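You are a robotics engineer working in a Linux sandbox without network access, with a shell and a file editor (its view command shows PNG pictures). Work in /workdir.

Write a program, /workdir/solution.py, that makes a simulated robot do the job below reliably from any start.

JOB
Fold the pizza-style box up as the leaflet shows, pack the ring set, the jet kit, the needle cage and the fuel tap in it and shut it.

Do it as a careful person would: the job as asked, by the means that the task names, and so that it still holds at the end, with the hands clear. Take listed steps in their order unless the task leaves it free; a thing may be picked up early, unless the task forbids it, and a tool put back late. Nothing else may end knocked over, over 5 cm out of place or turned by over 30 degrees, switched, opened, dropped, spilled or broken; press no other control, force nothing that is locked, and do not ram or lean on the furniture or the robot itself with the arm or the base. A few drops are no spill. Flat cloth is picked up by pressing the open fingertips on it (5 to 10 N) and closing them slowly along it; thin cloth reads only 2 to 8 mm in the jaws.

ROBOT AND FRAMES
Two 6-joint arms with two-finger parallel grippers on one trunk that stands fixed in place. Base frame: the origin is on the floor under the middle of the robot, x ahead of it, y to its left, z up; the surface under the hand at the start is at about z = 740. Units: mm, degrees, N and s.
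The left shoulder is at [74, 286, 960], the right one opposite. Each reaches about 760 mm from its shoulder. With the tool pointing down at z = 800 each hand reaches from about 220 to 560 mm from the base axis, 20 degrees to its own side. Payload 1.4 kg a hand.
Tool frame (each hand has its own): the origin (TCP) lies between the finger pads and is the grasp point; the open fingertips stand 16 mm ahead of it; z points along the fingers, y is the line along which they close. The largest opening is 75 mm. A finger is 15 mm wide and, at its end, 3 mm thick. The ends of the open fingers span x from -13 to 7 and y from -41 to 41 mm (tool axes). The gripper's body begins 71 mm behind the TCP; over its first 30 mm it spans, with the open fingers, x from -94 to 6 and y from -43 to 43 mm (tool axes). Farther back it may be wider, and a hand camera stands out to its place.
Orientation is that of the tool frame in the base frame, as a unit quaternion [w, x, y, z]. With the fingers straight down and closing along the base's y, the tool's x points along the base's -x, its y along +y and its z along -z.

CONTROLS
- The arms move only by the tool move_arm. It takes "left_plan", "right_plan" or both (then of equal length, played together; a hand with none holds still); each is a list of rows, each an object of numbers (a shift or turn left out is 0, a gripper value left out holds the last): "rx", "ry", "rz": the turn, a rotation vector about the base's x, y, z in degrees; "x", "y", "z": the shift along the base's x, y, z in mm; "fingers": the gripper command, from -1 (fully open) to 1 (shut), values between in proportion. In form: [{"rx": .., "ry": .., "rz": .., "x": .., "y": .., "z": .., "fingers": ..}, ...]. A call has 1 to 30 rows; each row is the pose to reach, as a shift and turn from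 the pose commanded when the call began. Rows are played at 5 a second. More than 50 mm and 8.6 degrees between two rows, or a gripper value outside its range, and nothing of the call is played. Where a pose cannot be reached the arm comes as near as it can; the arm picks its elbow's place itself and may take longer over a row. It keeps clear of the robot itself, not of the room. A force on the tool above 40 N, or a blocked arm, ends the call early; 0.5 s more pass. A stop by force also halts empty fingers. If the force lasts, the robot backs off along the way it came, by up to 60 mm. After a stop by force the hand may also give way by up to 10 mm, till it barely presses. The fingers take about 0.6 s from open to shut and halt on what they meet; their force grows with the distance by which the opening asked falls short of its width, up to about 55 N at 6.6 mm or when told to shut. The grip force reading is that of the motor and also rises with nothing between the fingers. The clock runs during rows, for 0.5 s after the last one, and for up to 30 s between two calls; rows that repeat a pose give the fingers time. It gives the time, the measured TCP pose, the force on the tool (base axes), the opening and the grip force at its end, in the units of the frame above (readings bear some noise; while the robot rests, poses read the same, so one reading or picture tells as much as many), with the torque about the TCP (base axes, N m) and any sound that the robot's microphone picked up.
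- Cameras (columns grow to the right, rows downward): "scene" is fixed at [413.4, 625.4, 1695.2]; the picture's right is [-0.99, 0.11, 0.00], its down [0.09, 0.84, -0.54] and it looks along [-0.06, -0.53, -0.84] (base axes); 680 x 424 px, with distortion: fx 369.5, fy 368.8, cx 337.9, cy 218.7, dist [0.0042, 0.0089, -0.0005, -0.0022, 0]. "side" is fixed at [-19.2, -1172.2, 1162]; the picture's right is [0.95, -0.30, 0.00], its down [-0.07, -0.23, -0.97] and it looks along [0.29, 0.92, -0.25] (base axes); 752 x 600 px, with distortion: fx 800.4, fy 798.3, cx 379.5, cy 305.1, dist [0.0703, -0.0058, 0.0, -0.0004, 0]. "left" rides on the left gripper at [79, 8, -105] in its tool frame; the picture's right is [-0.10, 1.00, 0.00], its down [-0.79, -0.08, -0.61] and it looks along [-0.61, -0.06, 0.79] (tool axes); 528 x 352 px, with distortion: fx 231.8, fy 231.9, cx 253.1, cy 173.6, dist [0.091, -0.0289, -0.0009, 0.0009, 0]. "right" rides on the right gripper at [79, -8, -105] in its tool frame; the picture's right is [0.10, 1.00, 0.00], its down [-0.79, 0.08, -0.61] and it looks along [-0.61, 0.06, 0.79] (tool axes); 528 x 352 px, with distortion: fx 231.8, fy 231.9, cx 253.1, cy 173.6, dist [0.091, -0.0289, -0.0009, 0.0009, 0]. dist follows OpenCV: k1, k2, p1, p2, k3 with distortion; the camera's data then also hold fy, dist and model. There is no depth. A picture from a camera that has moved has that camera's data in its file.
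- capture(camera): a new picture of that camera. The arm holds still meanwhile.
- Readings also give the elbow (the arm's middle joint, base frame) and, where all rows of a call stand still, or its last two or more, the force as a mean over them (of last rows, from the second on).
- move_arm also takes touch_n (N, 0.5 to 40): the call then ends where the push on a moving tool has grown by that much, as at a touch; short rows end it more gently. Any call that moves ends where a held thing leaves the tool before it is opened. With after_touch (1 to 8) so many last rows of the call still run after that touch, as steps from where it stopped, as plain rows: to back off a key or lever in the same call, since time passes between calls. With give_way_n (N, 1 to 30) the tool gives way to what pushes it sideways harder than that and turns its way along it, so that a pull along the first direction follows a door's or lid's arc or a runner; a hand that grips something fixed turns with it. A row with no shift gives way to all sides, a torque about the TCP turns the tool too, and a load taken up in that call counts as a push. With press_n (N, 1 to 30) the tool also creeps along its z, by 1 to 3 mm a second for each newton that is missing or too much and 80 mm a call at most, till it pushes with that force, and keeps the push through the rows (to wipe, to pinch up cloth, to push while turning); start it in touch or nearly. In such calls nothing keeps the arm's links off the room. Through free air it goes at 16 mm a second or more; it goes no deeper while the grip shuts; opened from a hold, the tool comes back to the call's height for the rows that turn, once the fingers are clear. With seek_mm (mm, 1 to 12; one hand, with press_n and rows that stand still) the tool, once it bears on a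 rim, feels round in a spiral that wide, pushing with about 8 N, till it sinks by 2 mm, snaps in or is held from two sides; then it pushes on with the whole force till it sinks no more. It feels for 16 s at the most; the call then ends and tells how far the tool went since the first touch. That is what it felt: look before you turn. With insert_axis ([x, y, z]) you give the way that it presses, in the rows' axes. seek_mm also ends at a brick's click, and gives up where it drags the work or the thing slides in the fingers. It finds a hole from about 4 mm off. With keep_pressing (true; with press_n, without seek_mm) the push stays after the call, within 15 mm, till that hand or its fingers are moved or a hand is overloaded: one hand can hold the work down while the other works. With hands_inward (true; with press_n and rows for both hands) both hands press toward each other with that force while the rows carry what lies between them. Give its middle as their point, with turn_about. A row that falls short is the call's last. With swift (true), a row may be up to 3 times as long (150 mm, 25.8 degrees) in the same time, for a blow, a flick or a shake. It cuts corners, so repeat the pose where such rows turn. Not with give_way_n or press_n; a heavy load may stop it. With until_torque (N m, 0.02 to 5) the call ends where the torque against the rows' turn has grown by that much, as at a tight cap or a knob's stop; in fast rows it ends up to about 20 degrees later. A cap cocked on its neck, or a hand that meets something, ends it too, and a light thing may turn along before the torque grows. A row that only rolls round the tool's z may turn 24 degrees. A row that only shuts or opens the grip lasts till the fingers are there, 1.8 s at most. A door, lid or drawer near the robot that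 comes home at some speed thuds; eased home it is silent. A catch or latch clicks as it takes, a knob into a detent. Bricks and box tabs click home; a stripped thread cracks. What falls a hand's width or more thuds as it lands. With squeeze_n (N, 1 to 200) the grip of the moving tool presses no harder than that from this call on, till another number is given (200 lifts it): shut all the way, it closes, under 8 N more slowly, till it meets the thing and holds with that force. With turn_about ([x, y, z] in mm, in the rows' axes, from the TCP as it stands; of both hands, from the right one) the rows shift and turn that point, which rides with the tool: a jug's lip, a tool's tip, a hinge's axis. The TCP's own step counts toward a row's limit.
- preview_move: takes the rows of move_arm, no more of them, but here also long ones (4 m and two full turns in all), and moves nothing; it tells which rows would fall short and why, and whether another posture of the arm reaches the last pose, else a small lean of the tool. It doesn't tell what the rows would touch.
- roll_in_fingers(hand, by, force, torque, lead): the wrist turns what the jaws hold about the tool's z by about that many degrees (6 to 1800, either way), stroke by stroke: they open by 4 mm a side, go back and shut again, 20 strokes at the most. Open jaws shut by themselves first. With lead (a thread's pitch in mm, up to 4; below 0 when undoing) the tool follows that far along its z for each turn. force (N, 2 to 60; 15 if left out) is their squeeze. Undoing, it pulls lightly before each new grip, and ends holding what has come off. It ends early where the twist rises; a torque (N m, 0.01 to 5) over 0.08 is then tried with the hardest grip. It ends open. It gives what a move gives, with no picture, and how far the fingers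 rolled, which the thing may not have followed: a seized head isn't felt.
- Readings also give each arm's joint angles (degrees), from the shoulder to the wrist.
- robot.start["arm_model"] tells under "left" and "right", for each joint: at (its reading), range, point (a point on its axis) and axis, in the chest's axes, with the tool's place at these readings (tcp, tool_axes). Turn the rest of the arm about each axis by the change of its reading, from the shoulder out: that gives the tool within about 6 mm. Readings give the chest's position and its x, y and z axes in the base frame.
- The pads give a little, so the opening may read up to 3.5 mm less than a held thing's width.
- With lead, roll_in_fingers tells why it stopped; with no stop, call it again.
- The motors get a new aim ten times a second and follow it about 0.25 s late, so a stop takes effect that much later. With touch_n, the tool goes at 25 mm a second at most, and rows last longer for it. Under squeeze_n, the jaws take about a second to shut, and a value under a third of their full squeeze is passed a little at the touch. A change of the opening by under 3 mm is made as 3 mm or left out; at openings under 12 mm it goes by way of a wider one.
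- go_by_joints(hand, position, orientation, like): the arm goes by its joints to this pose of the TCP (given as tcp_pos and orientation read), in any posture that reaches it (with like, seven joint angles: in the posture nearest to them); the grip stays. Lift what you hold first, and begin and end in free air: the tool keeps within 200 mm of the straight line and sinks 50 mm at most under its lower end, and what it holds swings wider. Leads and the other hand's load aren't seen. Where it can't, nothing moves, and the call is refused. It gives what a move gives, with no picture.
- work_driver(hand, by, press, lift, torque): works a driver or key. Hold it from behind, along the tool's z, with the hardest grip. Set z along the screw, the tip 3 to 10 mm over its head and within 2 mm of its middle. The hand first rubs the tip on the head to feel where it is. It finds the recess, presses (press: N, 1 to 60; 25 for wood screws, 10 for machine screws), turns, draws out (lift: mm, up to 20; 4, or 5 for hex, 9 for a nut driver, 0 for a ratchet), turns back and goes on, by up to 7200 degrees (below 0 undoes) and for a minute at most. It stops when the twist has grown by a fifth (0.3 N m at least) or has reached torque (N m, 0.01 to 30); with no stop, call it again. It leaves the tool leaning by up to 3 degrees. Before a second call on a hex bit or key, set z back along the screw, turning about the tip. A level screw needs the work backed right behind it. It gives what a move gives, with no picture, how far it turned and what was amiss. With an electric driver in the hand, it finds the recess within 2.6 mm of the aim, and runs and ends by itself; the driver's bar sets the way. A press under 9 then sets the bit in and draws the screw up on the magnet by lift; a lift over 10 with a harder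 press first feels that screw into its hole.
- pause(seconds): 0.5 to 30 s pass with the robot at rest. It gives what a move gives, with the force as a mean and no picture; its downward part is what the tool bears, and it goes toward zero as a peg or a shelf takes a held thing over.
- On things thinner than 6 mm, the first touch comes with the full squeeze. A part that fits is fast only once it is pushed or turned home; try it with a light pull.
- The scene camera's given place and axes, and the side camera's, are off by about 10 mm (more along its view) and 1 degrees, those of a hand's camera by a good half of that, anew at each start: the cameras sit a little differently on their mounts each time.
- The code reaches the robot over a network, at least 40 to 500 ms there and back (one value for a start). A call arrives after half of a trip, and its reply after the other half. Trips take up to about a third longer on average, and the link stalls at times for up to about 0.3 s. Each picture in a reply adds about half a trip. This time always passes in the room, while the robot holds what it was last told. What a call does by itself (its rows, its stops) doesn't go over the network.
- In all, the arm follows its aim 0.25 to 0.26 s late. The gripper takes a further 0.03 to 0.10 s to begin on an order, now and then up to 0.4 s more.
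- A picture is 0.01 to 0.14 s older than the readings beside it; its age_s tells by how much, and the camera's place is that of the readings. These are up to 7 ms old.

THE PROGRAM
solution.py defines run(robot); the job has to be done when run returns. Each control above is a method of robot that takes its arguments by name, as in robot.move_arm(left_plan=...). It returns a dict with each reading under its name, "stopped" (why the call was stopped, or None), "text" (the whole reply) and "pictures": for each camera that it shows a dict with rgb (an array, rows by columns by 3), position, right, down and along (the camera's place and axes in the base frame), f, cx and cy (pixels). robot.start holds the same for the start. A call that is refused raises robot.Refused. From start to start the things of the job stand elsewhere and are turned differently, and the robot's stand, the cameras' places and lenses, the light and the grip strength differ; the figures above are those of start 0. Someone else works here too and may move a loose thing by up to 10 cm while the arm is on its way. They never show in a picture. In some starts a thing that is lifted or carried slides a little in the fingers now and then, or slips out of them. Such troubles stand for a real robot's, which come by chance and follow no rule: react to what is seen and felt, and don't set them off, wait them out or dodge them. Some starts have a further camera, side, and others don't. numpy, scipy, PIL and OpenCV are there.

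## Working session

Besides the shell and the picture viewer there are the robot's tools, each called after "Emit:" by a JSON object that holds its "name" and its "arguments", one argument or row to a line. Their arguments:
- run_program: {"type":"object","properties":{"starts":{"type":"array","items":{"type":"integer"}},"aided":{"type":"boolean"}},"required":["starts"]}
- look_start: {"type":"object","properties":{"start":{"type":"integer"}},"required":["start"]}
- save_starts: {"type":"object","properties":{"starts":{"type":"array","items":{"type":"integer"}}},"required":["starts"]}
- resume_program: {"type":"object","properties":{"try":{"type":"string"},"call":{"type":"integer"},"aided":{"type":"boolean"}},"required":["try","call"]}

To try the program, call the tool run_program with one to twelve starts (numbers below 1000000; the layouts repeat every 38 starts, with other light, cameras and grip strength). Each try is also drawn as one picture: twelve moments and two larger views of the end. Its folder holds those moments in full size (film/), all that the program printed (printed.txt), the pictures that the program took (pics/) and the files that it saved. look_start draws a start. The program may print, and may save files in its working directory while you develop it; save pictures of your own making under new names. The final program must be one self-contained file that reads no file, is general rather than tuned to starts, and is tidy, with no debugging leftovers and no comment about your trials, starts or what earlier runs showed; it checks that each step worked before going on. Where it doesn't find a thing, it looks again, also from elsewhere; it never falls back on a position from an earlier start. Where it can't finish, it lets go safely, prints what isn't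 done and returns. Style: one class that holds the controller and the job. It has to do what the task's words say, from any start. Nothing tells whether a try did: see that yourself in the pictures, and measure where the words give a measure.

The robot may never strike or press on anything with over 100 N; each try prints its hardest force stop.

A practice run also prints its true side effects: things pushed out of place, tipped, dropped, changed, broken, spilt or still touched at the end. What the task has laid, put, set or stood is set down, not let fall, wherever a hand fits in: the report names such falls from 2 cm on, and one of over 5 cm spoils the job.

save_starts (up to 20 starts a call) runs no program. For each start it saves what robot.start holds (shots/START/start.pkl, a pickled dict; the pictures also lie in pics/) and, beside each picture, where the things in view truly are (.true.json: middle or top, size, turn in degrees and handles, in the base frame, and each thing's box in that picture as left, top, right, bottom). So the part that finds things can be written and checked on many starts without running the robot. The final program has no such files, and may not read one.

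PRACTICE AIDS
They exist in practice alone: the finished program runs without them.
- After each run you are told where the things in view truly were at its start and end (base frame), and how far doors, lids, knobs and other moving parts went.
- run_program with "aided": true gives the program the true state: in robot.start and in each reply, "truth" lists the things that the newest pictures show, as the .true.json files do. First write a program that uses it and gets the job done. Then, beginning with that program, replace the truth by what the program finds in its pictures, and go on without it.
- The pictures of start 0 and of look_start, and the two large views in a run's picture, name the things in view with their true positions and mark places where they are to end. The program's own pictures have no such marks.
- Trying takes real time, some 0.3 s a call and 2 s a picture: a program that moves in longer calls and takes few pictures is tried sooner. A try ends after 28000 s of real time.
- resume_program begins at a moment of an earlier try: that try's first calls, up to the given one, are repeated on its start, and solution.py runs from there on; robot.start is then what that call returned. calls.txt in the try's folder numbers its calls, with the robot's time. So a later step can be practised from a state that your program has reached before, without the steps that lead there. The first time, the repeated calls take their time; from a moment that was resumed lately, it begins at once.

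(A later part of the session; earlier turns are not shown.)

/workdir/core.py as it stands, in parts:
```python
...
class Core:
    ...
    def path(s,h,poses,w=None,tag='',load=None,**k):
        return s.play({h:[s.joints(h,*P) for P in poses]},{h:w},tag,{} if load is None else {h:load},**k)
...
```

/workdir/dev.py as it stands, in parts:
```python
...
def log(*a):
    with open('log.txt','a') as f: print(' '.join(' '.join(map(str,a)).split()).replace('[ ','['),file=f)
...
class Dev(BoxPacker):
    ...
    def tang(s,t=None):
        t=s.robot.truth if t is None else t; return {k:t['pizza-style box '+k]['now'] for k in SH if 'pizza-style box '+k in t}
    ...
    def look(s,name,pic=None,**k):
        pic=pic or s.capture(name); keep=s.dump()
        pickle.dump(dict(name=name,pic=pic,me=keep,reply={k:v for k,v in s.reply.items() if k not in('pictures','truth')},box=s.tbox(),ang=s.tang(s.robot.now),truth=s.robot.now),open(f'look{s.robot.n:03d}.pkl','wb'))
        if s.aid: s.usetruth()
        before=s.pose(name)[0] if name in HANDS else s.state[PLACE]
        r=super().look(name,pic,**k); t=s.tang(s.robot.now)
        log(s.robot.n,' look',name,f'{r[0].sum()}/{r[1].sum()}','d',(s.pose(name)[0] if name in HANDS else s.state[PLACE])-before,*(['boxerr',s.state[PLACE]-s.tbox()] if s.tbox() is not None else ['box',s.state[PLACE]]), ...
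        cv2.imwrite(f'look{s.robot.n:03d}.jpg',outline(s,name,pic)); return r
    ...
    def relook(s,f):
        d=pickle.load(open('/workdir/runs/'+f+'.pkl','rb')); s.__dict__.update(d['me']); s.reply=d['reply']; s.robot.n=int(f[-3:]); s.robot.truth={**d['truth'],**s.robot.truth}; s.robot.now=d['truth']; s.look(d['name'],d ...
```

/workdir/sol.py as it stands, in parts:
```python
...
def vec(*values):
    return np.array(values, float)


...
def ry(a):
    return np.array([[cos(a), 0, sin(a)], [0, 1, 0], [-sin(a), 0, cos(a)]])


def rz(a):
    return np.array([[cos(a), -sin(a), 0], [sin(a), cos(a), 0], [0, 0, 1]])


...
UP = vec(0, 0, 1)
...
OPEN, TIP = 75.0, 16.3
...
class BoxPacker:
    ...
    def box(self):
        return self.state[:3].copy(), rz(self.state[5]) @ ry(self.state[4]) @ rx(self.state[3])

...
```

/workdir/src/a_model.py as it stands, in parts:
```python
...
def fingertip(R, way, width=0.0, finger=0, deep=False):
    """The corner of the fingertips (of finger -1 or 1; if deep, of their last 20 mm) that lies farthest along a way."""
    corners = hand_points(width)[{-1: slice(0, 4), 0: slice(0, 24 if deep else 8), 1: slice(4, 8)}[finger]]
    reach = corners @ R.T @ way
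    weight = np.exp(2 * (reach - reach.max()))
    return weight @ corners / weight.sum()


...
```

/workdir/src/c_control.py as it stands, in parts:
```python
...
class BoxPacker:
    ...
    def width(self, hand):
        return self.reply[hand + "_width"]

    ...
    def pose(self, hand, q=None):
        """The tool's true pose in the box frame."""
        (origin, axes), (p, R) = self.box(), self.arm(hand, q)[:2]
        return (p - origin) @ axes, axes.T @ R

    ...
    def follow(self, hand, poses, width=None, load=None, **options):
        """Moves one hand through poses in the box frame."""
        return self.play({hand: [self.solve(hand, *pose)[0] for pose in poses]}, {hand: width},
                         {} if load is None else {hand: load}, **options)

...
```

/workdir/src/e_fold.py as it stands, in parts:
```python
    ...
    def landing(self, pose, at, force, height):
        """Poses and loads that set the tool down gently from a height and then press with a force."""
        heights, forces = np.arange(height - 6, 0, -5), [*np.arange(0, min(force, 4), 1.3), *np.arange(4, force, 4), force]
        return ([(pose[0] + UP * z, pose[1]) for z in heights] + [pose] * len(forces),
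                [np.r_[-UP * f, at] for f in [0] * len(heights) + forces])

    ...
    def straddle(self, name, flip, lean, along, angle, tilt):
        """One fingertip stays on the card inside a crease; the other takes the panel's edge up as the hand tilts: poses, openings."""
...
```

```bash
cd /workdir; cat src/d_look.py src/e_fold.py; cat lg.sh sim.py
```

```text
    # ------------------------------------------------------------ looking

    def capture(self, camera):
        return self.robot.capture(camera=camera)["pictures"][camera]

    def camera(self, name, pic):
        """A camera's true axes and place, and the axis and the pivot (none for a shift) of each of its errors."""
        if name in HANDS:
            p, R, places, axes = self.arm(name)
            return R @ self.mount[name][0], p + R @ self.mount[name][1], [*zip(axes, places), *((a, None) for a in np.eye(3))]
        error = self.state[ERRORS[name]]
        c, R = pic["position"] + error[:3], turn(turn_of(np.array([pic["right"], pic["down"], pic["along"]]).T))
        return turn(error[3:]) @ R, c, [(a, pivot) for pivot in (None, c) for a in np.eye(3)]

    def panels(self):
        """The panels' axes and shifts in the base frame."""
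        (origin, axes), (Rs, shifts) = self.box(), frames(self.angles())
        return axes @ Rs, origin + shifts @ axes.T

    def hidden(self, name, pic):
        """Where the hands and the arms stand in a picture."""
        R, c, _ = self.camera(name, pic)
        mask = own_hand_mask(pic, self.mount[name], self.width(name)) if name in HANDS else np.zeros(pic["rgb"].shape[:2], np.uint8)
        for hand in (h for h in HANDS if h != name):
            p, tool, places, _ = self.arm(hand)
            points = hand_points(self.width(hand)) @ tool.T + p
            cube = np.array(list(product((-45, 45), repeat=3)))
            for lump in (points[:48], points[48:], *(np.vstack([a + cube, b + cube]) for a, b in zip(places[1:4], places[2:5]))):
                lump = lump[((lump - c) @ R)[:, 2] > 15]
                if len(lump) > 2:
                    cv2.fillConvexPoly(mask, cv2.convexHull(project(pic, lump, R, c).clip(-3000, 3000).astype(np.int32)), 1)
        return cv2.dilate(mask, np.ones((3, 3), np.uint8)).astype(np.float32)

    def match_edges(self, name, pic, layers, span):
        """Seeks each edge that should show within span pixels of its place."""
        (R, c, _), (axes, shifts), (warmth, light, mask) = self.camera(name, pic), self.panels(), layers
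        Rs, ts, on_crease = axes[EDGE_PANEL], shifts[EDGE_PANEL], EDGE_IS_CREASE
        from_above = ((c - ts) * Rs[:, :, 2]).sum(1) > CARD / 2
        way = np.einsum("nij,nj->ni", Rs[:, :, :2], EDGE_WAY)
        outward = np.cross(way, Rs[:, :, 2])
        local = np.c_[EDGE_AT, CARD * from_above]
        points = np.einsum("nij,nj->ni", Rs, local) + ts
        u, depth = project(pic, points, R, c), (points - c) @ R
        along = unit(project(pic, points + way, R, c) - u + 1e-9)
        normal = along[:, ::-1] * (-1, 1)
        scale = ((project(pic, points + outward, R, c) - u) * normal).sum(1)
        normal, scale = normal * np.sign(scale)[:, None], abs(scale)
        due = (depth[:, 2] > 20) & (np.hypot(depth[:, 0], depth[:, 1]) < 1.5 * depth[:, 2]) & (scale > 0.12)
        due &= (u > 3).all(1) & (u < vec(*mask.shape[::-1]) - 4).all(1) & (sample(mask, u[:, None])[:, 0] < 0.5)
        due &= cast(axes, shifts, c, points - outward * 0.5)[1] > 0.985
        behind = cast(axes, shifts, c, points + outward * np.maximum(2.5, 2 / np.maximum(scale, 0.1))[:, None])[0]
        flat = np.r_[True, abs(self.state[36:]) < 12][EDGE_PANEL]
        due &= np.where(on_crease, flat & from_above & (span <= 8), behind < 0)
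        at = np.arange(-span - 1, span + 1.1, 0.5)
        pixels = u[:, None] + normal[:, None] * at[:, None]
        profile, covered = sample(warmth, pixels), sample(mask, pixels) > 0.5
        offset, height = peaks((profile[:, :-4] - profile[:, 4:]) * ~covered[:, 2:-2], at[2:-2], span)
        found = height > 12
        aside, groove = (normal * 3 * scale[:, None])[on_crease, None], 0
        for s in np.linspace(-4, 4, 5):
            line = pixels[on_crease, 2:-2] + (along * s * pic["f"] / depth[:, 2:])[on_crease, None]
            middle = (2 * sample(light, line) + sample(light, line + aside / 3) + sample(light, line - aside / 3)) / 4
            groove = groove + ((sample(light, line + aside) + sample(light, line - aside)) / 2 / (middle + 1) - 1) / 5
        offset[on_crease], height = peaks(groove, at[2:-2], span)
        found[on_crease] = (height > 0.02) & (height < 0.25) & ~covered[on_crease].any(1)
        keep = due & found
        return (EDGE_PANEL[keep], local[keep], (u + normal * offset[:, None])[keep], normal[keep],
                np.where(on_crease, 0.3, 1)[keep], np.bincount(EDGE_PANEL[due], minlength=len(NAMES)))

    def look(self, name, pic=None, spans=(20, 12, 7, 4, 3)):
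        """Fits the box's model to a picture, which corrects the box's pose, its angles and the camera's errors."""
        pic = pic or self.capture(name)
        rgb = cv2.GaussianBlur(pic["rgb"].astype(np.float32), (0, 0), 0.7)
        layers = 1.3 * rgb[..., 0] - rgb[..., 2], rgb[..., 0] + rgb[..., 1], self.hidden(name, pic)
        before, prior = self.state.copy(), np.linalg.inv(self.cov)
        for span in spans:
            panel, local, found, normal, trust, due = self.match_edges(name, pic, layers, span)
            for _ in range(3):
                (R, c, errors), (axes, shifts), (origin, box) = self.camera(name, pic), self.panels(), self.box()
                points = np.einsum("nij,nj->ni", axes[panel], local) + shifts[panel]
                u = project(pic, points, R, c)
                miss = ((u - found) * normal).sum(1)
                slope = np.stack([((project(pic, points + e / 10, R, c) - u) * normal).sum(1) * 10 for e in np.eye(3)], 1)

                def effect(axis, pivot):
                    return slope @ axis if pivot is None else np.radians((np.cross(axis, points - pivot) * slope).sum(1))

                J = np.zeros((len(miss), len(before)))
                J[:, ERRORS[name]] = -np.array([effect(*error) for error in errors]).T
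                J[:, BOX] = np.c_[slope, np.array([effect(axis, origin) for axis in (box[:, 0], box[:, 1], UP)]).T]
                for i, (_, middle, axis, _) in enumerate(list(PANELS.values())[1:]):
                    J[:, 36 + i] = CARRIED_BY[panel, i] * effect(axes[i + 1] @ (*axis, 0), axes[i + 1] @ (*middle, CARD / 2) + shifts[i + 1])
                weight = trust / (1 + (miss * 5 / span) ** 2) / max(1.2, span / 3) ** 2
                information = J.T @ (J * weight[:, None]) + prior
                self.state = self.state - np.linalg.solve(information, J.T @ (weight * miss) + prior @ (self.state - before))
        self.cov = np.linalg.inv((information + information.T) / 2)
        return np.bincount(panel[abs(miss) < 1.2], minlength=len(NAMES)), due

    def calibrate(self, hand):
        pic = self.capture(hand)
        mount, share = camera_mount(pic, hand, self.width(hand))
        if share > 0.6:
            self.mount[hand] = mount
        self.look(hand, pic)
        return share > 0.6


    # ------------------------------------------------------------ folding

    def choose(self, options, what):
        """The best of (score, option) pairs."""
        if not options:
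            raise Unfinished(what)
        return max(options, key=lambda pair: pair[0])[1]

    def leanings(self, hand, p, leans=(0, 15, 30), rolls=range(-105, 106, 30), swings=(0,)):
        """Tool axes for a hand at p: leaning out along the arm, swung across it and rolled, each with a small cost."""
        origin, axes = self.box()
        arm = origin + axes @ p - vec(60, 300 * SIDE[hand], 0)
        for lean, swing, roll in product(leans, swings, rolls):
            yield (axes.T @ rz(atan(arm[1], arm[0])) @ ry(-lean) @ rx(swing) @ rz(roll) @ DOWN,
                   (abs(lean) + abs(swing)) / 30 + abs(roll) / 100)

    def holds(self, hand, spots, obstacles):
        """The ways in which a hand can press the blank down: score, spot, pose, and balls where it is and where it is sent."""
        found = []
        for spot in spots:
            for R, cost in self.leanings(hand, spot, (0, 15, 30), swings=(-15, 0, 15)):
                tip = fingertip(R, -UP)
                score, path = self.rate(hand, [(spot - R @ tip, R)], 0, obstacles)
                if score > 2:
                    sunk = path[0] + self.give(hand, path[0], np.r_[-UP * HOLD, tip])
                    centres, radii = (np.concatenate(part) for part in zip(balls(hand, path[0]), balls(hand, sunk)))
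                    if (box_distance(centres, *CROSSBAR) - radii).min() > 15:
                        found.append((score / 2 - cost, spot, (spot - R @ tip, R), centres, radii))
        if self.holder == hand:
            p, R = self.pose(hand, self.aim[hand])
            sunk = self.aim[hand] + self.give(hand, self.aim[hand], self.load[hand])
            spot = p + R @ self.load[hand][3:]
            if min(np.linalg.norm(spot - s) for s in spots) < 20 and self.rate(hand, [(p, R)], 0, obstacles)[0] > 2:
                found.append((8, spot, None, *(np.concatenate(part) for part in zip(balls(hand, self.aim[hand]), balls(hand, sunk)))))
        return found

    def team(self, options, spots, obstacles, what):
        """Picks a stroke from (score, hand, joint path, lines of push, plan) and sets the other hand to hold the blank for it."""
        pairs = []
        for hand in HANDS:
            strokes = sorted((o for o in options if o[1] == hand), key=lambda o: -o[0])[:60]
            holds = self.holds(OTHER[hand], spots, obstacles) if strokes else []
            if not holds:
                continue
            scores, places, _, centres, radii = (np.array(part, float) if i != 2 else part for i, part in enumerate(zip(*holds)))
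            for score, _, path, pushes, plan in strokes:
                own, size = (np.concatenate(part) for part in zip(*(balls(hand, q) for q in path)))
                gap = (cdist(centres.reshape(-1, 3), own) - size - radii.reshape(-1, 1)).reshape(len(holds), -1).min(1)
                twist = np.max([abs(np.cross(at - places, force)[:, 2]) for at, force in pushes], 0)
                total = np.where(gap > 30, score + scores + np.minimum(gap, 60) / 3 - (twist / 200) ** 2, -np.inf)
                if np.isfinite(total.max()):
                    pairs.append((total.max(), (hand, holds[total.argmax()][2], plan, gap[total.argmax()], twist[total.argmax()])))
        hand, pose, plan, *_ = self.choose(pairs, what)
        if pose is not None:
            self.let_go()
            (p, R), tip = pose, fingertip(pose[1], -UP)
            self.travel(OTHER[hand], self.nearest(OTHER[hand], p + UP * 16, R), 0, rest=0)
            poses, loads = self.landing(pose, tip, HOLD, 16)
            self.follow(OTHER[hand], poses, load=loads, rest=0)
            self.holder = OTHER[hand]
        return hand, plan

    def landing(self, pose, at, force, height):
        """Poses and loads that set the tool down gently from a height and then press with a force."""
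        heights, forces = np.arange(height - 6, 0, -5), [*np.arange(0, min(force, 4), 1.3), *np.arange(4, force, 4), force]
        return ([(pose[0] + UP * z, pose[1]) for z in heights] + [pose] * len(forces),
                [np.r_[-UP * f, at] for f in [0] * len(heights) + forces])

    def let_go(self):
        if self.holder:
            hand, self.holder = self.holder, None
            p, R = self.pose(hand, self.aim[hand])
            self.play({hand: [self.aim[hand], self.nearest(hand, p + UP * 25, R)]}, loads={hand: np.zeros(6)}, rest=0)

    def spots(self, name):
        """Where a fingertip may hold the blank while this panel is folded."""
        rows = [-55, -20, 20, 55] + [115, 170, 230] * bool(self.angles()["back wall"] < 10 and name != "front wall")
        return [vec(x, y, CARD) for x in (-45, 0, 45) for y in rows]

    def sweep(self, name, R, along, angles, hinge):
        """The poses and loads with which shut fingers push a panel round its crease, first by its edge, then on its face."""
        (middle, axis, out, up), (length, depth, _, spring) = hinge, SWEEP[name]
        standing, upright, start = abs(axis[2]) > 0.5, atan(-R[:, 2] @ up, -R[:, 2] @ out) % 360, angles[0]
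        poses, loads = [], []
        for a in angles:
            radial, push = out * cos(a) + up * sin(a), up * cos(a) - out * sin(a)
            load = push * spring * min(a - start, 0.4 * a + 9)
            if standing:
                tip = fingertip(R, push, deep=True)
                spot = radial * (length - depth) + axis * np.sign(axis[2]) * (6 + (TIP - tip[2]) * -R[2, 2])
            elif a > upright:
                spot, tip = radial * (length - depth), fingertip(R, push)
            else:
                overlap = min(depth, max(length * sin(start) - 3, (a - 50) / 2.5, 0))
                spot = radial * length + R[:, 2] * overlap / np.hypot(R[:, 2] @ up, R[:, 2] @ out)
                tip = fingertip(R, up * cos(upright) - out * sin(upright) - up * 0.1)
                load = load - out * np.interp(a, (20, 55), (EDGE_PUSH, 0)) * (start < 15)
            poses.append((middle + axis * along + spot - push * CARD / 2 - R @ tip, R))
            loads.append(np.r_[load, tip])
        return poses, loads

    def fold(self, name, end):
        """Folds a panel well past its place, so that it springs back to there."""
        start, hinge = self.angles()[name], crease(name, self.angles())
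        middle, axis, out, up = hinge
        standing = abs(axis[2]) > 0.5
        back = up * cos(start) - out * sin(start) if standing else -out
        picks, options = np.linspace(start, end, 4), []
        obstacles = [self.obstacles({name: a}, [name]) for a in (start, *picks)]
        for hand, along in product(HANDS, SWEEP[name][2]):
            for R, cost in self.leanings(hand, middle + axis * along, (-10, 5, 20, 35), swings=(-20, 0, 20)):
                if R[:, 0] @ out > 0.1 or R[:, 2] @ out > 0.1 and start < 15 and not standing:
                    continue
                poses, loads = self.sweep(name, R, along, picks, hinge)
                score, path = self.rate(hand, [(poses[0][0] - back * 14, R)] + poses, 0, obstacles)
                if score > 0:
                    pushes = [(p, load[:3]) for (p, _), load in zip(poses, loads)]
                    options.append((score - cost + 6 * min(-R[:, 2] @ out, 0.25) - abs(along) / 100, hand, path, pushes, (R, along)))
        hand, (R, along) = self.team(options, self.spots(name), obstacles[-1:], f"reach the {name} with both hands")
        self.note("fold", name, hand, along, R.round(2).tolist())
        self.travel(hand, self.nearest(hand, self.sweep(name, R, along, picks, hinge)[0][0][0] - back * 12 + UP * 14, R), 0)
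        self.look(hand)
        start = self.angles()[name]
        angles = np.linspace(start, end, 2 + int((end - start) / 11))
        poses, loads = self.sweep(name, R, along, angles, crease(name, self.angles()))
        p, tip = poses[0][0], loads[0][3:]
        lead = [(p - back * 11 + UP * 7, 0, 0), (p - back * 10, 0, 0)]
        if start < 15 and not standing:
            lead += [(p - back * 8, 3, 0), (p - back * 4, 3, 3), (p, 3, EDGE_PUSH + 2), (p, 2, EDGE_PUSH + 2)]
        poses, loads = [(q, R) for q, _, _ in lead] + poses, [np.r_[back * f - UP * down, tip] for _, down, f in lead] + loads
        for i in range(0, len(poses), self.chunk):
            self.follow(hand, poses[i:i + self.chunk], load=loads[i:i + self.chunk], rest=0)
        k = len(poses) - sum(angles > 0.6 * end - 20)
        self.follow(hand, poses[:k:-2] + [(poses[k][0] + UP * z, R) for z in (0, 25, 50)], load=np.zeros(6), free=True)
        self.doubt(PLACE, (3, 3, 1))
        self.expect(name, 0.6 * end - 9, 8)
        self.look(hand)

    def drag(self, shift):
        """Slides the flat blank by a fingertip; the shift is in the base frame."""
        self.let_go()
        step, obstacles = self.box()[1].T @ vec(*shift, 0), [self.obstacles()]
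        options = []
        for hand, spot in product(HANDS, self.spots("floor")):
            for R, cost in self.leanings(hand, spot):
                p = spot - R @ fingertip(R, -UP)
                score, path = self.rate(hand, [(p, R), (p + step, R)], 0, obstacles)
                if score > 2:
                    options.append((score - cost - np.linalg.norm(spot[:2] - (0, 40)) / 30 - abs(path[0] - self.aim[hand]).max() / 30, (hand, (p, R), path)))
        hand, (p, R), path = self.choose(options, "slide the blank")
        self.travel(hand, self.nearest(hand, p + UP * 16, R), 0, rest=0, later=path)
        tip, way = fingertip(R, -UP), self.line((p, R), (p + step, R), 15)
        poses, loads = self.landing((p, R), tip, 8, 16)
        loads += [np.r_[unit(step) * 5 - UP * 8, tip]] * (len(way) + 1) + [np.r_[-UP * 4, tip], np.zeros(6)]
        self.follow(hand, poses + way + [way[-1]] * 3 + [(p + step + UP * z, R) for z in (25, 60)], load=loads, free=True)
        self.state[:2] += shift
        self.doubt(PLACE, (8, 8, 3))
        self.look(hand)

    def straddle(self, name, flip, lean, along, angle, tilt):
        """One fingertip stays on the card inside a crease; the other takes the panel's edge up as the hand tilts: poses, openings."""
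        middle, axis, out, up = crease(name, self.angles())
        length = STRADDLE[name][0]
        inner, poses, widths = min(34, OPEN - 5.5 - length * cos(angle)), [], []
        for a in np.arange(angle, 130, self.da):
            edge = vec(inner + length * cos(a) + 1.5 * sin(a), length * sin(a) - 1.5 * cos(a) - 1.5)
            phi = atan(edge[1], edge[0]) - np.degrees(np.arcsin(min(1, length * sin(angle) / np.linalg.norm(edge))))
            if phi > tilt:
                break
            closing, pointing = -flip * (out * cos(phi) + up * sin(phi)), out * sin(phi) - up * cos(phi)
            R = np.c_[np.cross(closing, pointing), closing, pointing] @ ry(lean)
            for width in [OPEN] * (not poses) + [edge @ (cos(phi), sin(phi))]:
                tip = fingertip(R, -up, width, flip) * (1, 0, 1) + (0, flip * width / 2, 0)
                poses.append((middle + axis * along - out * inner + up * CARD / 2 - R @ tip, R))
                widths.append(width)
                inner -= 2.5 * (width == OPEN)
        return poses, widths

    def lift_edge(self, name, goal=18, goes=6):
        """Raises a flat panel by its edge, in as many goes as it takes till it stays at the goal angle."""
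        group = [name] + ["inner wall"] * (name == "wall top")
        for _ in range(goes):
            angle = sum(self.angles()[n] for n in group)
            if angle > goal:
                return
            options, obstacles = [], [self.obstacles(touched=group)]
            for hand, flip, lean, along in product(HANDS, (-1, 1), (-20, -10, 0, 10, 20, 35), STRADDLE[name][1]):
                for tilt in (36, 28, 20):
                    poses, widths = self.straddle(name, flip, lean, along, angle, tilt)
                    score, path = self.rate(hand, [poses[0], poses[-1]], [OPEN, widths[-1]], obstacles)
                    if score > 0:
                        away = abs(path[0] - self.aim[hand]).max()
                        options.append((min(score, 8) + tilt / 3 - abs(lean) / 6 - abs(along) / 100 - min(away, 40) / 20, (hand, flip, lean, along, tilt)))
                        break
            hand, flip, lean, along, tilt = self.choose(options, f"reach the {name}'s edge")
            self.let_go()
            poses, _ = self.straddle(name, flip, lean, along, angle, tilt)
            p, R = poses[0]
            self.travel(hand, self.nearest(hand, p + UP * 16, R), OPEN, later=[self.solve(hand, *poses[-1])[0]])
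            self.look(hand)
            angle = sum(self.angles()[n] for n in group)
            poses, widths = self.straddle(name, flip, lean, along, angle, tilt)
            (p, R), tip = poses[0], fingertip(R, -UP) * (1, 0, 1)
            down, loads = self.landing(poses[0], tip, self.p1, 16)
            self.follow(hand, down + [poses[1]] * 2, [OPEN] * len(down) + [widths[1] - self.under], loads, rest=0)
            press = [np.r_[-UP * self.p2, tip + (0, flip * y, 0)] for y in [10, 20] + [w / 2 for w in widths[2:]]]
            self.follow(hand, [poses[1]] * 2 + poses[2:], 0, press, rest=0, squeeze_n=self.sq)
            spot = poses[-1][0] + poses[-1][1] @ (0, flip * widths[-1] / 2, 0)
            back = spot - poses[-1][1] @ (0, flip * OPEN / 2, 0), poses[-1][1]
            self.follow(hand, [back] * 2 + self.line(back, (p + UP * 16, R), 40), OPEN, [press[-1] * (1, 1, 0.4, 1, 1, 1)] * 2 + [np.zeros(6)],
                        free=True, squeeze_n=200)
            self.doubt(PLACE, (5, 5, 1.5))
            for n in group:
                self.expect(n, (angle + 18) / len(group), 12)
            self.look(hand)
        raise Unfinished(f"lift the {name}")
#!/bin/bash
R=$(ls -d /workdir/runs/*|tail -${K:-1}|head -1); echo $R $(date +%T); grep -vE "${V:-^zzz}" $R/log.txt | tail -${1:-60} | cut -c1-${W:-190}
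"""kinematic stand-in for the robot: checks that the planning code runs"""
from dev import *
class Fake:
    class Refused(Exception): pass
    def __init__(s,n):
        s.start=pickle.load(open(f'/workdir/shots/{n}/start.pkl','rb')); s.start['truth']=json.load(open(f'/workdir/shots/{n}/pics/000_scene.true.json'))['things']; s.t=0
class Dry(Dev):
    def play(s,paths,widths={},loads={},rest=1,**k):
        import inspect
        tag=next((f.function for f in inspect.stack(0)[1:] if f.function not in('follow','go','play')),'')
        s.reply=dict(s.reply); s.robot.r.t+=.8+.2*(rest+max(map(len,paths.values())))
        for h,P in paths.items():
            p,R=forward(h,P[-1])[:2]; s.aim[h]=P[-1]; s.reply[h+'_tcp_pos']=p; s.reply[h+'_orientation']=np.roll(Rotation.from_matrix(R).as_quat(),1)
            if widths.get(h) is not None: s.reply[h+'_width']=np.ravel(widths[h])[-1]
            m=min(inverse(h,*forward(h,q)[:2])[1] for q in P); g=min(gap_between(balls(h,q),balls(OTHER[h],s.aim[OTHER[h]])) for q in P)
            log(f'{s.robot.r.t:.0f}',tag,h,len(P),s.pose(h)[0].round(),P[-1].round(),'room',round(m),'gap',round(g),'clr',round(min(s.clearance(h,q,s.width(h),s.obstacles()) for q in P)))
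        return True
    def look(s,*a,**k): return np.ones(15)*50,np.ones(15)*50
    def calibrate(s,h): return True
    def mark(s,n): log('MARK',n)
    def restore(s,n): pass
if __name__=='__main__':
    import sys,os,dev; os.chdir('/tmp'); open('log.txt','w')
    import solution; solution.Dev=Dry; t=time.time()
    try: solution.run(Fake(int(sys.argv[1])))
    finally: print(open('log.txt').read(),time.time()-t)
```

Emit:
{"name": "run_program", "arguments": {
  "starts": [7,3],
  "aided": true
}}

```text
start 7: the program ran to its end; ended at 148 s after 67 calls; force stops 0; side effects: none; picture: runs/022_start7/film.png
truly, at the start (base frame, mm): pizza-style box middle [380.0, 66.0, 741.0], turned 10.0 degrees; ring set middle [274.0, -379.0, 749.0], turned 7.0 degrees; pizza-style box inside top [379.0, 67.0, 743.0], turned 10.0 degrees; jet kit middle [302.0, -273.0, 750.0], turned 102.0 degrees; needle cage middle [389.0, -245.0, 750.0], turned -100.0 degrees; fuel tap middle [463.0, -367.0, 750.0], turned -101.0 degrees; pizza-style box left side middle [270.0, 47.0, 741.0], turned to 0.0 degrees (shut 90.0, open 0.0); pizza-style box left front ear middle [289.0, -69.0, 741.0], turned to -0.0 degrees (shut 90.0, open 0.0); pizza-style box front wall middle [399.0, -49.0, 741.0], turned to -0.0 degrees (shut 90.0, open 0.0); pizza-style box wall top middle [403.0, -77.0, 741.0], turned to -0.0 degrees (shut 90.0, open 0.0); pizza-style box inner wall middle [408.0, -104.0, 741.0], turned to 0.0 degrees (shut 90.0, open 0.0); pizza-style box left back ear middle [251.0, 161.0, 741.0], turned to 0.0 degrees (shut 90.0, open 0.0); pizza-style box back wall middle [360.0, 180.0, 741.0], turned to -0.0 degrees (shut 90.0, open 0.0); pizza-style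 box right side middle [489.0, 84.0, 741.0], turned to 0.0 degrees (shut 90.0, open 0.0); pizza-style box right front ear middle [508.0, -32.0, 741.0], turned to -0.0 degrees (shut 90.0, open 0.0); pizza-style box right back ear middle [470.0, 198.0, 741.0], turned to 0.0 degrees (shut 90.0, open 0.0)
truly, at the end (base frame, mm): pizza-style box middle [373.0, 72.0, 742.0], turned 8.0 degrees; ring set middle [274.0, -379.0, 749.0], turned 7.0 degrees; pizza-style box inside top [373.0, 73.0, 743.0], turned 8.0 degrees; jet kit middle [302.0, -273.0, 750.0], turned 102.0 degrees; needle cage middle [389.0, -245.0, 750.0], turned -100.0 degrees; fuel tap middle [463.0, -367.0, 750.0], turned -101.0 degrees; pizza-style box inner wall middle [398.0, -98.0, 747.0], turned to 1.2 degrees (shut 90.0, open 0.0); pizza-style box wall top middle [394.0, -71.0, 742.0], turned to 8.9 degrees (shut 90.0, open 0.0); pizza-style box front wall middle [390.0, -43.0, 742.0], turned to -0.2 degrees (shut 90.0, open 0.0); pizza-style box right front ear middle [500.0, -28.0, 742.0], turned to 0.1 degrees (shut 90.0, open 0.0); pizza-style box left front ear middle [280.0, -61.0, 742.0], turned to 0.3 degrees (shut 90.0, open 0.0); pizza-style box lid flap middle [324.0, 402.0, 742.0], turned to 0.2 degrees (shut 90.0, open 0.0); pizza-style box right side middle [483.0, 88.0, 742.0], turned to 0.2 degrees (shut 90.0, open 0.0); pizza-style box left side middle [263.0, 55.0, 742.0], turned to 0.1 degrees (shut 90.0, open 0.0); pizza-style box lid middle [340.0, 296.0, 741.0], turned to 0.0 degrees (shut 90.0, open 0.0); pizza-style box left lid wing middle [239.0, 285.0, 742.0], turned to 0.3 degrees (shut 90.0, open 0.0)
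truly, parts that move: pizza-style box left side turns from 90 (shut) to 0 (open) degrees: 0 at the start, 0 to 0.2 on the way, 0.1 at the end; pizza-style box left front ear turns from 90 (shut) to 0 (open) degrees: -0 at the start, -0 to 0.3 on the way, 0.3 at the end; pizza-style box front wall turns from 90 (shut) to 0 (open) degrees: -0 at the start, -0.2 to 0.3 on the way, -0.2 at the end; pizza-style box wall top turns from 90 (shut) to 0 (open) degrees: -0 at the start, -0 to 31.9 on the way, 8.9 at the end; pizza-style box inner wall turns from 90 (shut) to 0 (open) degrees: 0 at the start, 0 to 16.2 on the way, 1.2 at the end; pizza-style box left back ear turns from 90 (shut) to 0 (open) degrees: 0 at the start, 0 to 0.3 on the way, 0.3 at the end; pizza-style box back wall turns from 90 (shut) to 0 (open) degrees: -0 at the start, -0.2 to 0.4 on the way, 0 at the end; pizza-style box right side turns from 90 (shut) to 0 (open) degrees: 0 at the start, 0 to 0.2 on the way, 0.2 at the end

start 3: the program ran to its end; ended at 115 s after 55 calls; force stops 0; side effects: none; picture: runs/022_start3/film.png
truly, at the start (base frame, mm): pizza-style box middle [387.0, 59.0, 741.0], turned 18.0 degrees; ring set middle [549.0, -201.0, 749.0], turned 53.0 degrees; pizza-style box inside top [386.0, 60.0, 743.0], turned 18.0 degrees; jet kit middle [442.0, -275.0, 750.0], turned -79.0 degrees; needle cage middle [357.0, -241.0, 750.0], turned -58.0 degrees; fuel tap middle [695.0, -167.0, 750.0], turned 169.0 degrees; pizza-style box left side middle [281.0, 24.0, 741.0], turned to 0.0 degrees (shut 90.0, open 0.0); pizza-style box left back ear middle [245.0, 135.0, 741.0], turned to 0.0 degrees (shut 90.0, open 0.0); pizza-style box left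 front ear middle [317.0, -87.0, 741.0], turned to -0.0 degrees (shut 90.0, open 0.0); pizza-style box back wall middle [351.0, 169.0, 741.0], turned to -0.0 degrees (shut 90.0, open 0.0); pizza-style box front wall middle [423.0, -52.0, 741.0], turned to -0.0 degrees (shut 90.0, open 0.0); pizza-style box inner wall middle [440.0, -104.0, 741.0], turned to -0.0 degrees (shut 90.0, open 0.0); pizza-style box wall top middle [431.0, -78.0, 741.0], turned to -0.0 degrees (shut 90.0, open 0.0); pizza-style box left lid wing middle [219.0, 247.0, 741.0], turned to 0.0 degrees (shut 90.0, open 0.0); pizza-style box right side middle [492.0, 93.0, 741.0], turned to -0.0 degrees (shut 90.0, open 0.0); pizza-style box lid middle [316.0, 275.0, 741.0], turned to -0.0 degrees (shut 90.0, open 0.0)
truly, at the end (base frame, mm): pizza-style box middle [388.0, 56.0, 742.0], turned 17.0 degrees; ring set middle [549.0, -201.0, 749.0], turned 53.0 degrees; pizza-style box inside top [388.0, 58.0, 743.0], turned 17.0 degrees; jet kit middle [442.0, -275.0, 750.0], turned -79.0 degrees; needle cage middle [357.0, -241.0, 750.0], turned -58.0 degrees; fuel tap middle [695.0, -167.0, 750.0], turned 169.0 degrees; pizza-style box inner wall middle [438.0, -107.0, 748.0], turned to 0.6 degrees (shut 90.0, open 0.0); pizza-style box wall top middle [430.0, -82.0, 742.0], turned to 11.7 degrees (shut 90.0, open 0.0); pizza-style box front wall middle [422.0, -55.0, 742.0], turned to -0.0 degrees (shut 90.0, open 0.0); pizza-style box right front ear middle [528.0, -24.0, 749.0], turned to -0.0 degrees (shut 90.0, open 0.0); pizza-style box left front ear middle [318.0, -88.0, 749.0], turned to 0.1 degrees (shut 90.0, open 0.0); pizza-style box lid flap middle [291.0, 374.0, 749.0], turned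 to 22.0 degrees (shut 90.0, open 0.0); pizza-style box right side middle [493.0, 88.0, 749.0], turned to 18.9 degrees (shut 90.0, open 0.0); pizza-style box left side middle [283.0, 24.0, 749.0], turned to 17.2 degrees (shut 90.0, open 0.0); pizza-style box lid middle [322.0, 273.0, 741.0], turned to 0.0 degrees (shut 90.0, open 0.0); pizza-style box right lid wing middle [418.0, 306.0, 743.0], turned to 5.7 degrees (shut 90.0, open 0.0)
truly, parts that move: pizza-style box left side turns from 90 (shut) to 0 (open) degrees: 0 at the start, 0 to 44.1 on the way, 17.2 at the end; pizza-style box left back ear turns from 90 (shut) to 0 (open) degrees: 0 at the start, 0 to 0.4 on the way, 0.4 at the end; pizza-style box left front ear turns from 90 (shut) to 0 (open) degrees: -0 at the start, -0 to 0.1 on the way, 0.1 at the end; pizza-style box back wall turns from 90 (shut) to 0 (open) degrees: -0 at the start, -0.2 to 0.2 on the way, 0 at the end; pizza-style box front wall turns from 90 (shut) to 0 (open) degrees: -0 at the start, -0.2 to 0.3 on the way, -0 at the end; pizza-style box inner wall turns from 90 (shut) to 0 (open) degrees: -0 at the start, -0 to 15.8 on the way, 0.6 at the end; pizza-style box wall top turns from 90 (shut) to 0 (open) degrees: -0 at the start, -0 to 35.9 on the way, 11.7 at the end; pizza-style box left lid wing turns from 90 (shut) to 0 (open) degrees: 0 at the start, 0 to 0 on the way, 0 at the end
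```

```bash
cd /workdir; W=170 ./lg.sh 75; K=2 W=170 ./lg.sh 75
```

```text
/workdir/runs/022_start7 07:43:19
7 18s travel l:[102 -4 33] e[-2.3 -3.3 -1 ] a[0 0 -1] F[0 -2 3] w75/0 | 380 66 10
8 look left 72/107 d [-1.9 -1.7 -0.5] boxerr [0. 0.1 -0.1] | 380 66 10
9 22s lift_edge l:[106 1 17] e[1.5 1.7 -1.2] a[0 0 0] F[-1 0 9] w66/2 | 382 66 10
10 25s lift_edge l:[79 2 23] e[-6.7 2.5 -10.9] a[0 0 1] F[2 -1 15] w30/0 | 383 66 10
11 28s lift_edge l:[109 -1 33] e[4.1 0 -0.8] a[0 -1 0] F[-11 8 1] w75/0 | 379 65 9
12 look left 79/109 d [-1.2 2.3 0. ] boxerr [-0.1 -0.1 0.1] | 379 65 9
choose reach the right side's edge 29 19.8 left -1 0 0 36
13 30s travel l:[103 -2 35] e[-1.5 -1.5 1.7] a[0 0 0] F[-3 2 -3] w75/0 | 379 65 9
14 look left 89/112 d [2.5 -1.7 -0.2] boxerr [-0.6 0.1 0.2] | 379 65 9
15 34s lift_edge l:[104 0 16] e[-0.3 0.3 -1.6] a[0 0 0] F[0 -1 8] w67/7 | 382 65 10
16 37s lift_edge l:[80 1 26] e[-6.2 1.9 -7.5] a[0 1 0] F[-1 -4 19] w46/0 | 383 65 10
17 40s lift_edge l:[106 1 34] e[1.3 1.9 0.4] a[0 0 0] F[-13 9 1] w75/0 | 382 65 9
18 look left 90/110 d [0.8 -1.1 0.8] boxerr [-0.1 -0. 0.2] | 382 65 9
lift the right side
choose reach the lid flap's edge 15 18.0 left -1 0 0 36
19 45s travel l:[-1 321 33] e[-1.5 0.2 -0.8] a[0 0 0] F[1 -1 3] w75/0 | 382 65 9
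20 look left 73/104 d [3.6 -3.5 0.4] boxerr [-0.1 0.2 0.2] | 382 65 9
21 49s lift_edge l:[-1 323 17] e[-1.5 2 -2 ] a[0 0 0] F[-1 -2 13] w66/3 | 382 67 9
22 53s lift_edge l:[0 297 25] e[-1.2 -3.4 -8.5] a[-1 0 1] F[-4 2 16] w34/0 | 382 70 9
23 55s lift_edge l:[1 324 35] e[0.7 3.2 0.4] a[0 0 0] F[-7 -2 2] w75/0 | 382 70 9
24 look left 70/104 d [1.2 -1.1 -0. ] boxerr [-0. 0. 0.1] | 382 70 9
choose reach the lid flap's edge 14 19.8 left -1 0 0 36
25 57s travel l:[1 322 34] e[-0.2 0.8 -0.1] a[0 0 0] F[-6 -2 1] w75/0 | 382 70 9
26 look left 64/102 d [-0.1 1. -0.1] boxerr [0.1 -0.3 0. ] | 382 70 9
27 61s lift_edge l:[1 322 17] e[0.7 0.9 -0.5] a[0 0 0] F[2 2 13] w67/5 | 381 72 9
28 64s lift_edge l:[1 296 25] e[0.5 -5 -7.6] a[-1 -1 1] F[-5 2 9] w34/0 | 382 74 9
29 67s lift_edge l:[2 323 36] e[1.4 2.2 2.2] a[1 0 1] F[-6 -2 2] w74/0 | 381 74 9
30 look left 77/105 d [-0.3 -0.8 -0.2] boxerr [0. -0. 0.] | 381 74 9
lift the lid flap
choose reach the right lid wing's edge 36 18.0 left -1 0 0 36
31 72s travel l:[91 236 33] e[-0.6 -1.5 -1.2] a[0 0 -1] F[1 0 3] w74/0 | 381 74 9
32 look left 87/121 d [-1.2 1. 0.3] boxerr [0.1 -0. -0.2] | 381 74 9
33 76s lift_edge l:[90 236 16] e[-0.5 -1.3 -1.6] a[0 0 0] F[1 -2 8] w67/2 | 382 74 9
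34 79s lift_edge l:[58 238 21] e[-11.8 0.8 -11.3] a[-1 3 1] F[3 2 11] w31/0 | 383 74 9
35 82s lift_edge l:[94 237 32] e[3 -0.8 -1.2] a[0 -1 0] F[-8 1 1] w75/0 | 382 74 9
36 look left 81/122 d [-5. 1.7 0.3] boxerr [0.1 -0. -0.3] | 382 74 9
choose reach the right lid wing's edge 36 19.9 left -1 0 0 36
37 84s travel l:[89 236 32] e[-1.9 -1.2 -1.2] a[0 0 0] F[-8 1 2] w75/0 | 382 74 9
38 look left 77/119 d [1.9 1.3 -0.1] boxerr [-0.5 -0.4 -0.2] | 382 74 9
39 87s lift_edge l:[91 236 16] e[-0.3 -0.9 -2.1] a[0 0 0] F[6 0 8] w66/3 | 383 75 9
40 91s lift_edge l:[59 238 21] e[-11.5 0.8 -12.6] a[-1 3 1] F[4 1 10] w28/0 | 383 74 9
41 93s lift_edge l:[95 237 35] e[3.5 0.1 0.2] a[0 -1 0] F[-7 1 3] w75/0 | 383 74 9
42 look left 84/123 d [-3.4 1.1 0.2] boxerr [-0. -0. -0.1] | 383 74 9
lift the right lid wing
choose reach the left side's edge 39 18.0 left 1 0 0 36
43 98s travel l:[-107 -1 32] e[-2.6 -0.2 -1.4] a[0 0 0] F[0 -1 3] w75/0 | 383 74 9
44 look left 66/114 d [4.2 0. 0.5] boxerr [-0.2 -0. 0.2] | 383 74 9
45 102s lift_edge l:[-107 0 19] e[-2.3 0.2 1 ] a[0 1 0] F[0 -2 18] w66/2 | 381 73 9
46 104s lift_edge l:[-83 -1 30] e[2.9 -0.2 -3.7] a[0 -1 -1] F[-4 2 19] w40/0 | 380 73 9
47 107s lift_edge l:[-107 -2 33] e[-2.1 -1.8 -0.8] a[0 1 0] F[3 -6 -2] w75/0 | 379 72 9
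48 look left 85/118 d [1.2 -0. 0.1] boxerr [0.1 0.1 -0.3] | 379 72 9
choose reach the left side's edge 39 19.8 left 1 0 0 36
49 110s travel l:[-105 -2 33] e[-0.6 -1.1 -1 ] a[0 0 0] F[4 -6 -3] w75/0 | 379 72 9
50 look left 79/110 d [-1. -0.7 -0.2] boxerr [0.2 0.2 -0.2] | 379 72 9
51 113s lift_edge l:[-105 -1 19] e[-0.1 -0.2 1.3] a[0 0 0] F[-1 -4 16] w67/9 | 377 72 9
52 117s lift_edge l:[-77 -2 27] e[9 -0.8 -7.2] a[-1 -1 -2] F[2 0 18] w28/0 | 375 71 9
53 119s lift_edge l:[-106 -1 32] e[-1.8 0 -1.2] a[0 0 0] F[4 -6 -3] w75/0 | 374 71 9
54 look left 82/116 d [0.8 -1.9 -0. ] boxerr [-0. 0.1 -0.3] | 374 71 9
lift the left side
choose reach the wall top's edge 7 16.3 right 1 -10 0 36
55 124s travel l:[-22 338 191] e[1.4 1.7 1.3] a[0 0 0] F[4 3 2] w75/0 | 374 71 9
56 127s travel r:[1 -162 32] e[-1.4 -0.1 -2.6] a[0 0 0] F[1 0 3] w75/0 | 374 71 9
57 look right 99/120 d [3.4 3.4 0.5] boxerr [-0.1 -0.1 -0.4] | 374 71 9
58 131s lift_edge r:[1 -164 16] e[-2 -3 -2.6] a[0 0 0] F[1 3 14] w66/1 | 375 68 9
59 134s lift_edge r:[-2 -151 28] e[-4.7 -9.8 -6.8] a[-2 1 -1] F[-3 -5 18] w49/9 | 375 67 9 WT=26 IW=16
60 136s lift_edge r:[3 -164 34] e[0.2 -2.5 -0.9] a[0 0 0] F[7 4 -2] w75/0 | 374 70 8 WT=6 IW=0
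61 look right 107/121 d [1.9 -0.3 -0.7] boxerr [-0.1 0. 0. ] | 374 70 8
choose reach the wall top's edge 7 18.2 right 1 -10 0 36
62 138s travel r:[4 -162 32] e[0.8 -1 -1.9] a[0 0 0] F[8 1 -2] w75/0 | 374 70 8
63 look right 97/119 d [-0.8 -2. -0.5] boxerr [-0. 0.4 -0. ] | 374 70 8
64 142s lift_edge r:[0 -163 15] e[-2.4 -1.7 -3.4] a[-1 0 0] F[1 0 14] w66/1 | 374 68 8
65 145s lift_edge r:[-3 -150 26] e[-5.7 -9.3 -8 ] a[-2 1 -1] F[-3 -5 17] w49/7 | 374 70 8 WT=32 IW=16
66 148s lift_edge r:[2 -164 33] e[-0.4 -2.7 -1.2] a[-1 0 0] F[7 4 -3] w75/0 | 373 72 8 WT=9 IW=1
67 look right 103/119 d [1.2 2.2 0.1] boxerr [-0. -0.1 -0. ] | 373 72 8
lift the wall top
/workdir/runs/022_start3 07:43:19
start 07:38:35
1 2s travel l:[-11 30 114] e[-0.9 -0.5 -0.8] a[0 0 0] F[-1 -1 3] w75/0 | 387 59 18
2 look left 140/215 d [-1.9 1.5 -0.7] boxerr [0. -0. -0.] | 387 59 18
cal True [78.7 10.2 -105.6]
3 5s travel l:[23 352 193] e[0.6 0.6 3.3] a[0 -1 0] F[4 0 1] w75/0 | 387 59 18
4 8s travel r:[-11 -28 114] e[-1 2.4 -0.8] a[0 0 0] F[-7 -4 -1] w75/0 | 387 59 18
5 look right 200/287 d [-1.5 -8.4 -4.6] boxerr [-0.1 -0.1 -0.2] | 387 59 18
cal True [87.9 -8.5 -114.4]
MARK cal call 5 07:38:48
choose reach the right side's edge 15 17.7 left -1 0 -30 36
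6 12s travel r:[-224 -408 191] e[-1 2.7 1.2] a[0 0 0] F[3 -3 1] w75/0 | 387 59 18
7 16s travel l:[105 27 31] e[0.2 -2.4 -2.6] a[0 0 -1] F[0 0 3] w75/0 | 387 59 18
8 look left 84/129 d [1.3 0.5 0.4] boxerr [-0.1 0. 0.1] | 387 59 18
9 19s lift_edge l:[105 29 17] e[0.4 -0.2 -0.4] a[0 0 0] F[4 -4 10] w67/4 | 389 60 18
10 22s lift_edge l:[79 28 26] e[-6.9 -1 -7.4] a[-1 1 1] F[0 -1 18] w40/0 | 390 60 18 RS=2
11 24s lift_edge l:[107 30 33] e[2.1 0.4 -0.8] a[0 0 0] F[-9 9 1] w75/0 | 389 59 18
12 look left 94/125 d [1.8 0.3 -1.4] boxerr [-0.2 -0. 0.1] | 389 59 18
choose reach the right side's edge 15 19.6 left -1 0 -30 36
13 26s travel l:[105 31 34] e[-0.1 1.7 0.3] a[0 0 0] F[-8 9 1] w75/0 | 389 59 18
14 look left 104/129 d [0.8 -1.3 -0.2] boxerr [-0.3 0.2 0.1] | 389 59 18
15 30s lift_edge l:[104 28 16] e[-0.7 -0.8 -2 ] a[0 0 0] F[8 -6 10] w67/8 | 390 60 18
16 32s lift_edge l:[85 28 29] e[-0.3 -0.9 -4.4] a[-1 1 0] F[3 -1 17] w57/5 | 389 59 18 RS=48
17 35s lift_edge l:[108 29 33] e[2.9 0.1 -0.4] a[0 -1 0] F[-10 9 1] w75/0 | 383 58 18 RS=19
18 look left 78/98 d [-1.9 1.7 -0.4] boxerr [0.1 -0. -0.2] | 383 58 18
lift the right side
choose reach the lid flap's edge 12 17.6 left -1 0 35 36
19 40s travel l:[34 321 33] e[-2 -0.4 -0.9] a[0 0 0] F[1 -1 3] w75/0 | 383 58 18
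20 look left 70/97 d [2.1 -3.2 2.3] boxerr [-0.1 0.2 -0.1] | 383 58 18
21 44s lift_edge l:[34 322 18] e[-1.6 1.5 -0.7] a[0 0 0] F[0 -2 15] w66/5 | 383 60 18
22 47s lift_edge l:[34 301 28] e[-1.7 0.3 -5.5] a[1 0 1] F[-3 3 18] w40/0 | 384 55 18 FL=22
23 49s lift_edge l:[36 323 35] e[0.6 1.8 0.2] a[0 0 0] F[6 -1 -3] w75/0 | 384 54 18
24 look left 70/78 d [-0.3 -1. -0.2] boxerr [0. -0. -0.] | 384 54 18
choose reach the right lid wing's edge 30 18.0 left -1 0 0 36
25 55s travel l:[91 237 32] e[0 -0.8 -1.9] a[0 0 -1] F[2 -1 3] w75/0 | 384 54 18
26 look left 74/117 d [-0.5 1.3 -1.8] boxerr [0. -0.1 -0.2] | 384 54 18
27 58s lift_edge l:[90 236 15] e[-1.3 -1.1 -2.1] a[-1 0 0] F[1 -3 13] w68/10 | 385 55 18
28 61s lift_edge l:[59 237 23] e[-11.7 -0.1 -9.4] a[-1 2 1] F[0 0 19] w33/0 | 386 55 17 RW=2
29 64s lift_edge l:[94 236 33] e[2.3 -1.4 0.4] a[-1 -1 0] F[-6 1 1] w75/0 | 386 55 17
30 look left 79/123 d [0.9 0.6 1.1] boxerr [-0. -0. 0.2] | 386 55 17
choose reach the right lid wing's edge 30 19.8 left -1 0 0 36
31 66s travel l:[91 237 33] e[-0.3 -0.7 0.5] a[0 0 0] F[-7 1 2] w75/0 | 386 55 17
32 look left 70/122 d [2.7 -1.1 -0.2] boxerr [-0.1 0.1 0.3] | 386 55 17
33 69s lift_edge l:[91 238 16] e[0.2 0.3 -1.4] a[0 0 0] F[1 1 13] w68/8 | 387 55 17
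34 72s lift_edge l:[61 238 24] e[-9.1 0.8 -8.4] a[-1 2 1] F[1 1 19] w35/0 | 387 55 17 RW=6
35 75s lift_edge l:[93 237 33] e[1.4 -0.7 -0.7] a[0 -1 0] F[-6 2 2] w74/0 | 388 55 17
36 look left 78/119 d [-0.2 0.1 0.1] boxerr [-0.1 0. 0. ] | 388 55 17
lift the right lid wing
choose reach the left side's edge 48 18.0 left 1 0 0 36
37 80s travel l:[-109 2 31] e[-4.3 2.4 -2.2] a[0 0 0] F[1 0 1] w74/0 | 388 55 17
38 look left 66/109 d [1.5 4. -1.6] boxerr [-0. -0.1 0.3] | 388 55 17
39 83s lift_edge l:[-108 1 18] e[-3.3 1.7 0 ] a[0 1 0] F[-2 2 15] w67/3 | 385 54 17
40 86s lift_edge l:[-91 0 32] e[-5.5 1 -1.8] a[0 1 0] F[-4 2 20] w54/4 | 387 54 17 LS=44
41 88s lift_edge l:[-106 -1 34] e[-1.3 -0.6 0.4] a[0 0 0] F[2 -6 -2] w75/0 | 390 56 17 LS=17
42 look left 75/98 d [0.4 1.7 0.5] boxerr [0. -0. 0.2] | 390 56 17
choose reach the wall top's edge 4 16.3 right 1 -10 0 36
43 92s travel l:[17 356 193] e[1.2 1.1 2.9] a[0 -1 0] F[4 0 2] w75/0 | 390 56 17
44 95s travel r:[2 -161 32] e[-0.9 0.6 -2.6] a[0 0 0] F[1 1 3] w75/0 | 390 56 17
45 look right 90/109 d [1.8 2.1 2.3] boxerr [-0.1 -0.1 0. ] | 390 56 17
46 98s lift_edge r:[1 -163 16] e[-1.6 -1.7 -3 ] a[0 0 0] F[1 0 14] w66/0 | 391 53 17
47 102s lift_edge r:[-1 -142 26] e[-3.4 -0.5 -9 ] a[-1 0 -1] F[-3 -2 18] w43/0 | 390 56 17 WT=8
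48 104s lift_edge r:[5 -164 34] e[2.2 -2.3 -0.4] a[0 0 0] F[8 2 -3] w75/0 | 389 57 17
49 look right 88/110 d [1. -0.1 -0.4] boxerr [-0.1 -0. -0.1] | 389 57 17
choose reach the wall top's edge 5 18.2 right 1 -10 0 36
50 106s travel r:[5 -159 34] e[2 2 -0.2] a[0 0 0] F[9 0 -2] w75/0 | 389 57 17
51 look right 92/110 d [0.7 -0.4 -0.1] boxerr [-0. 0. -0.2] | 389 57 17
52 109s lift_edge r:[3 -164 15] e[-0.3 -2.9 -3 ] a[0 0 -1] F[3 1 14] w66/1 | 390 54 17
53 112s lift_edge r:[0 -146 28] e[-2.6 -5.4 -6.2] a[-1 1 -1] F[-3 -3 18] w52/6 | 390 55 17 WT=36 IW=16
54 114s lift_edge r:[4 -164 34] e[1.5 -3.1 -0.3] a[0 0 0] F[8 2 -3] w75/0 | 388 56 17 WT=12 IW=1
55 look right 93/111 d [1.3 0.5 0.1] boxerr [-0.1 -0. -0.2] | 388 56 17
lift the wall top
```

```bash
cd /workdir; cat > solution.py <<'E'
import sys; sys.path.insert(0,'/workdir')
from dev import *
def run(robot):
    s=Dev(robot); s.leaflet=(vec(575,220,740)),rz(-7)@ry(36),(vec(0,-210,0),vec(150,210,330))
    s.relook('022_start7/look014'); h='left'; flip=-1; s.da=3
    def tips():
        p,R=s.pose(h); w=s.width(h); L=s.reply
        log('   in',(p+R@(0,flip*w/2,TIP)).round(1),'out',(p+R@(0,-flip*w/2,TIP)).round(1),'w',w,'ff',L[h+'_finger_force'],'RS',s.tang()['right side'],'T',vec(*L[h+'_torque'])@s.box()[1]*100)
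    poses,widths=s.straddle('right side',flip,0,0,0,36); (p,R)=poses[0]; tip=fingertip(R,-UP)*(1,0,1)
    down,loads=s.landing(poses[0],tip,10,16); s.follow(h,down,OPEN,loads); tips(); s.look(h); tips()
    for w in (71.5,68,64.5):
        s.follow(h,[poses[0]],w,loads[-1]); tips()
    s.look(h); tips()
    for k in range(1,9):
        s.follow(h,[poses[k]],None,np.r_[-UP*12,tip+(0,flip*min(33,k*11),0)]); tips()
    s.look(h)
E
```

```text
(no output)
```

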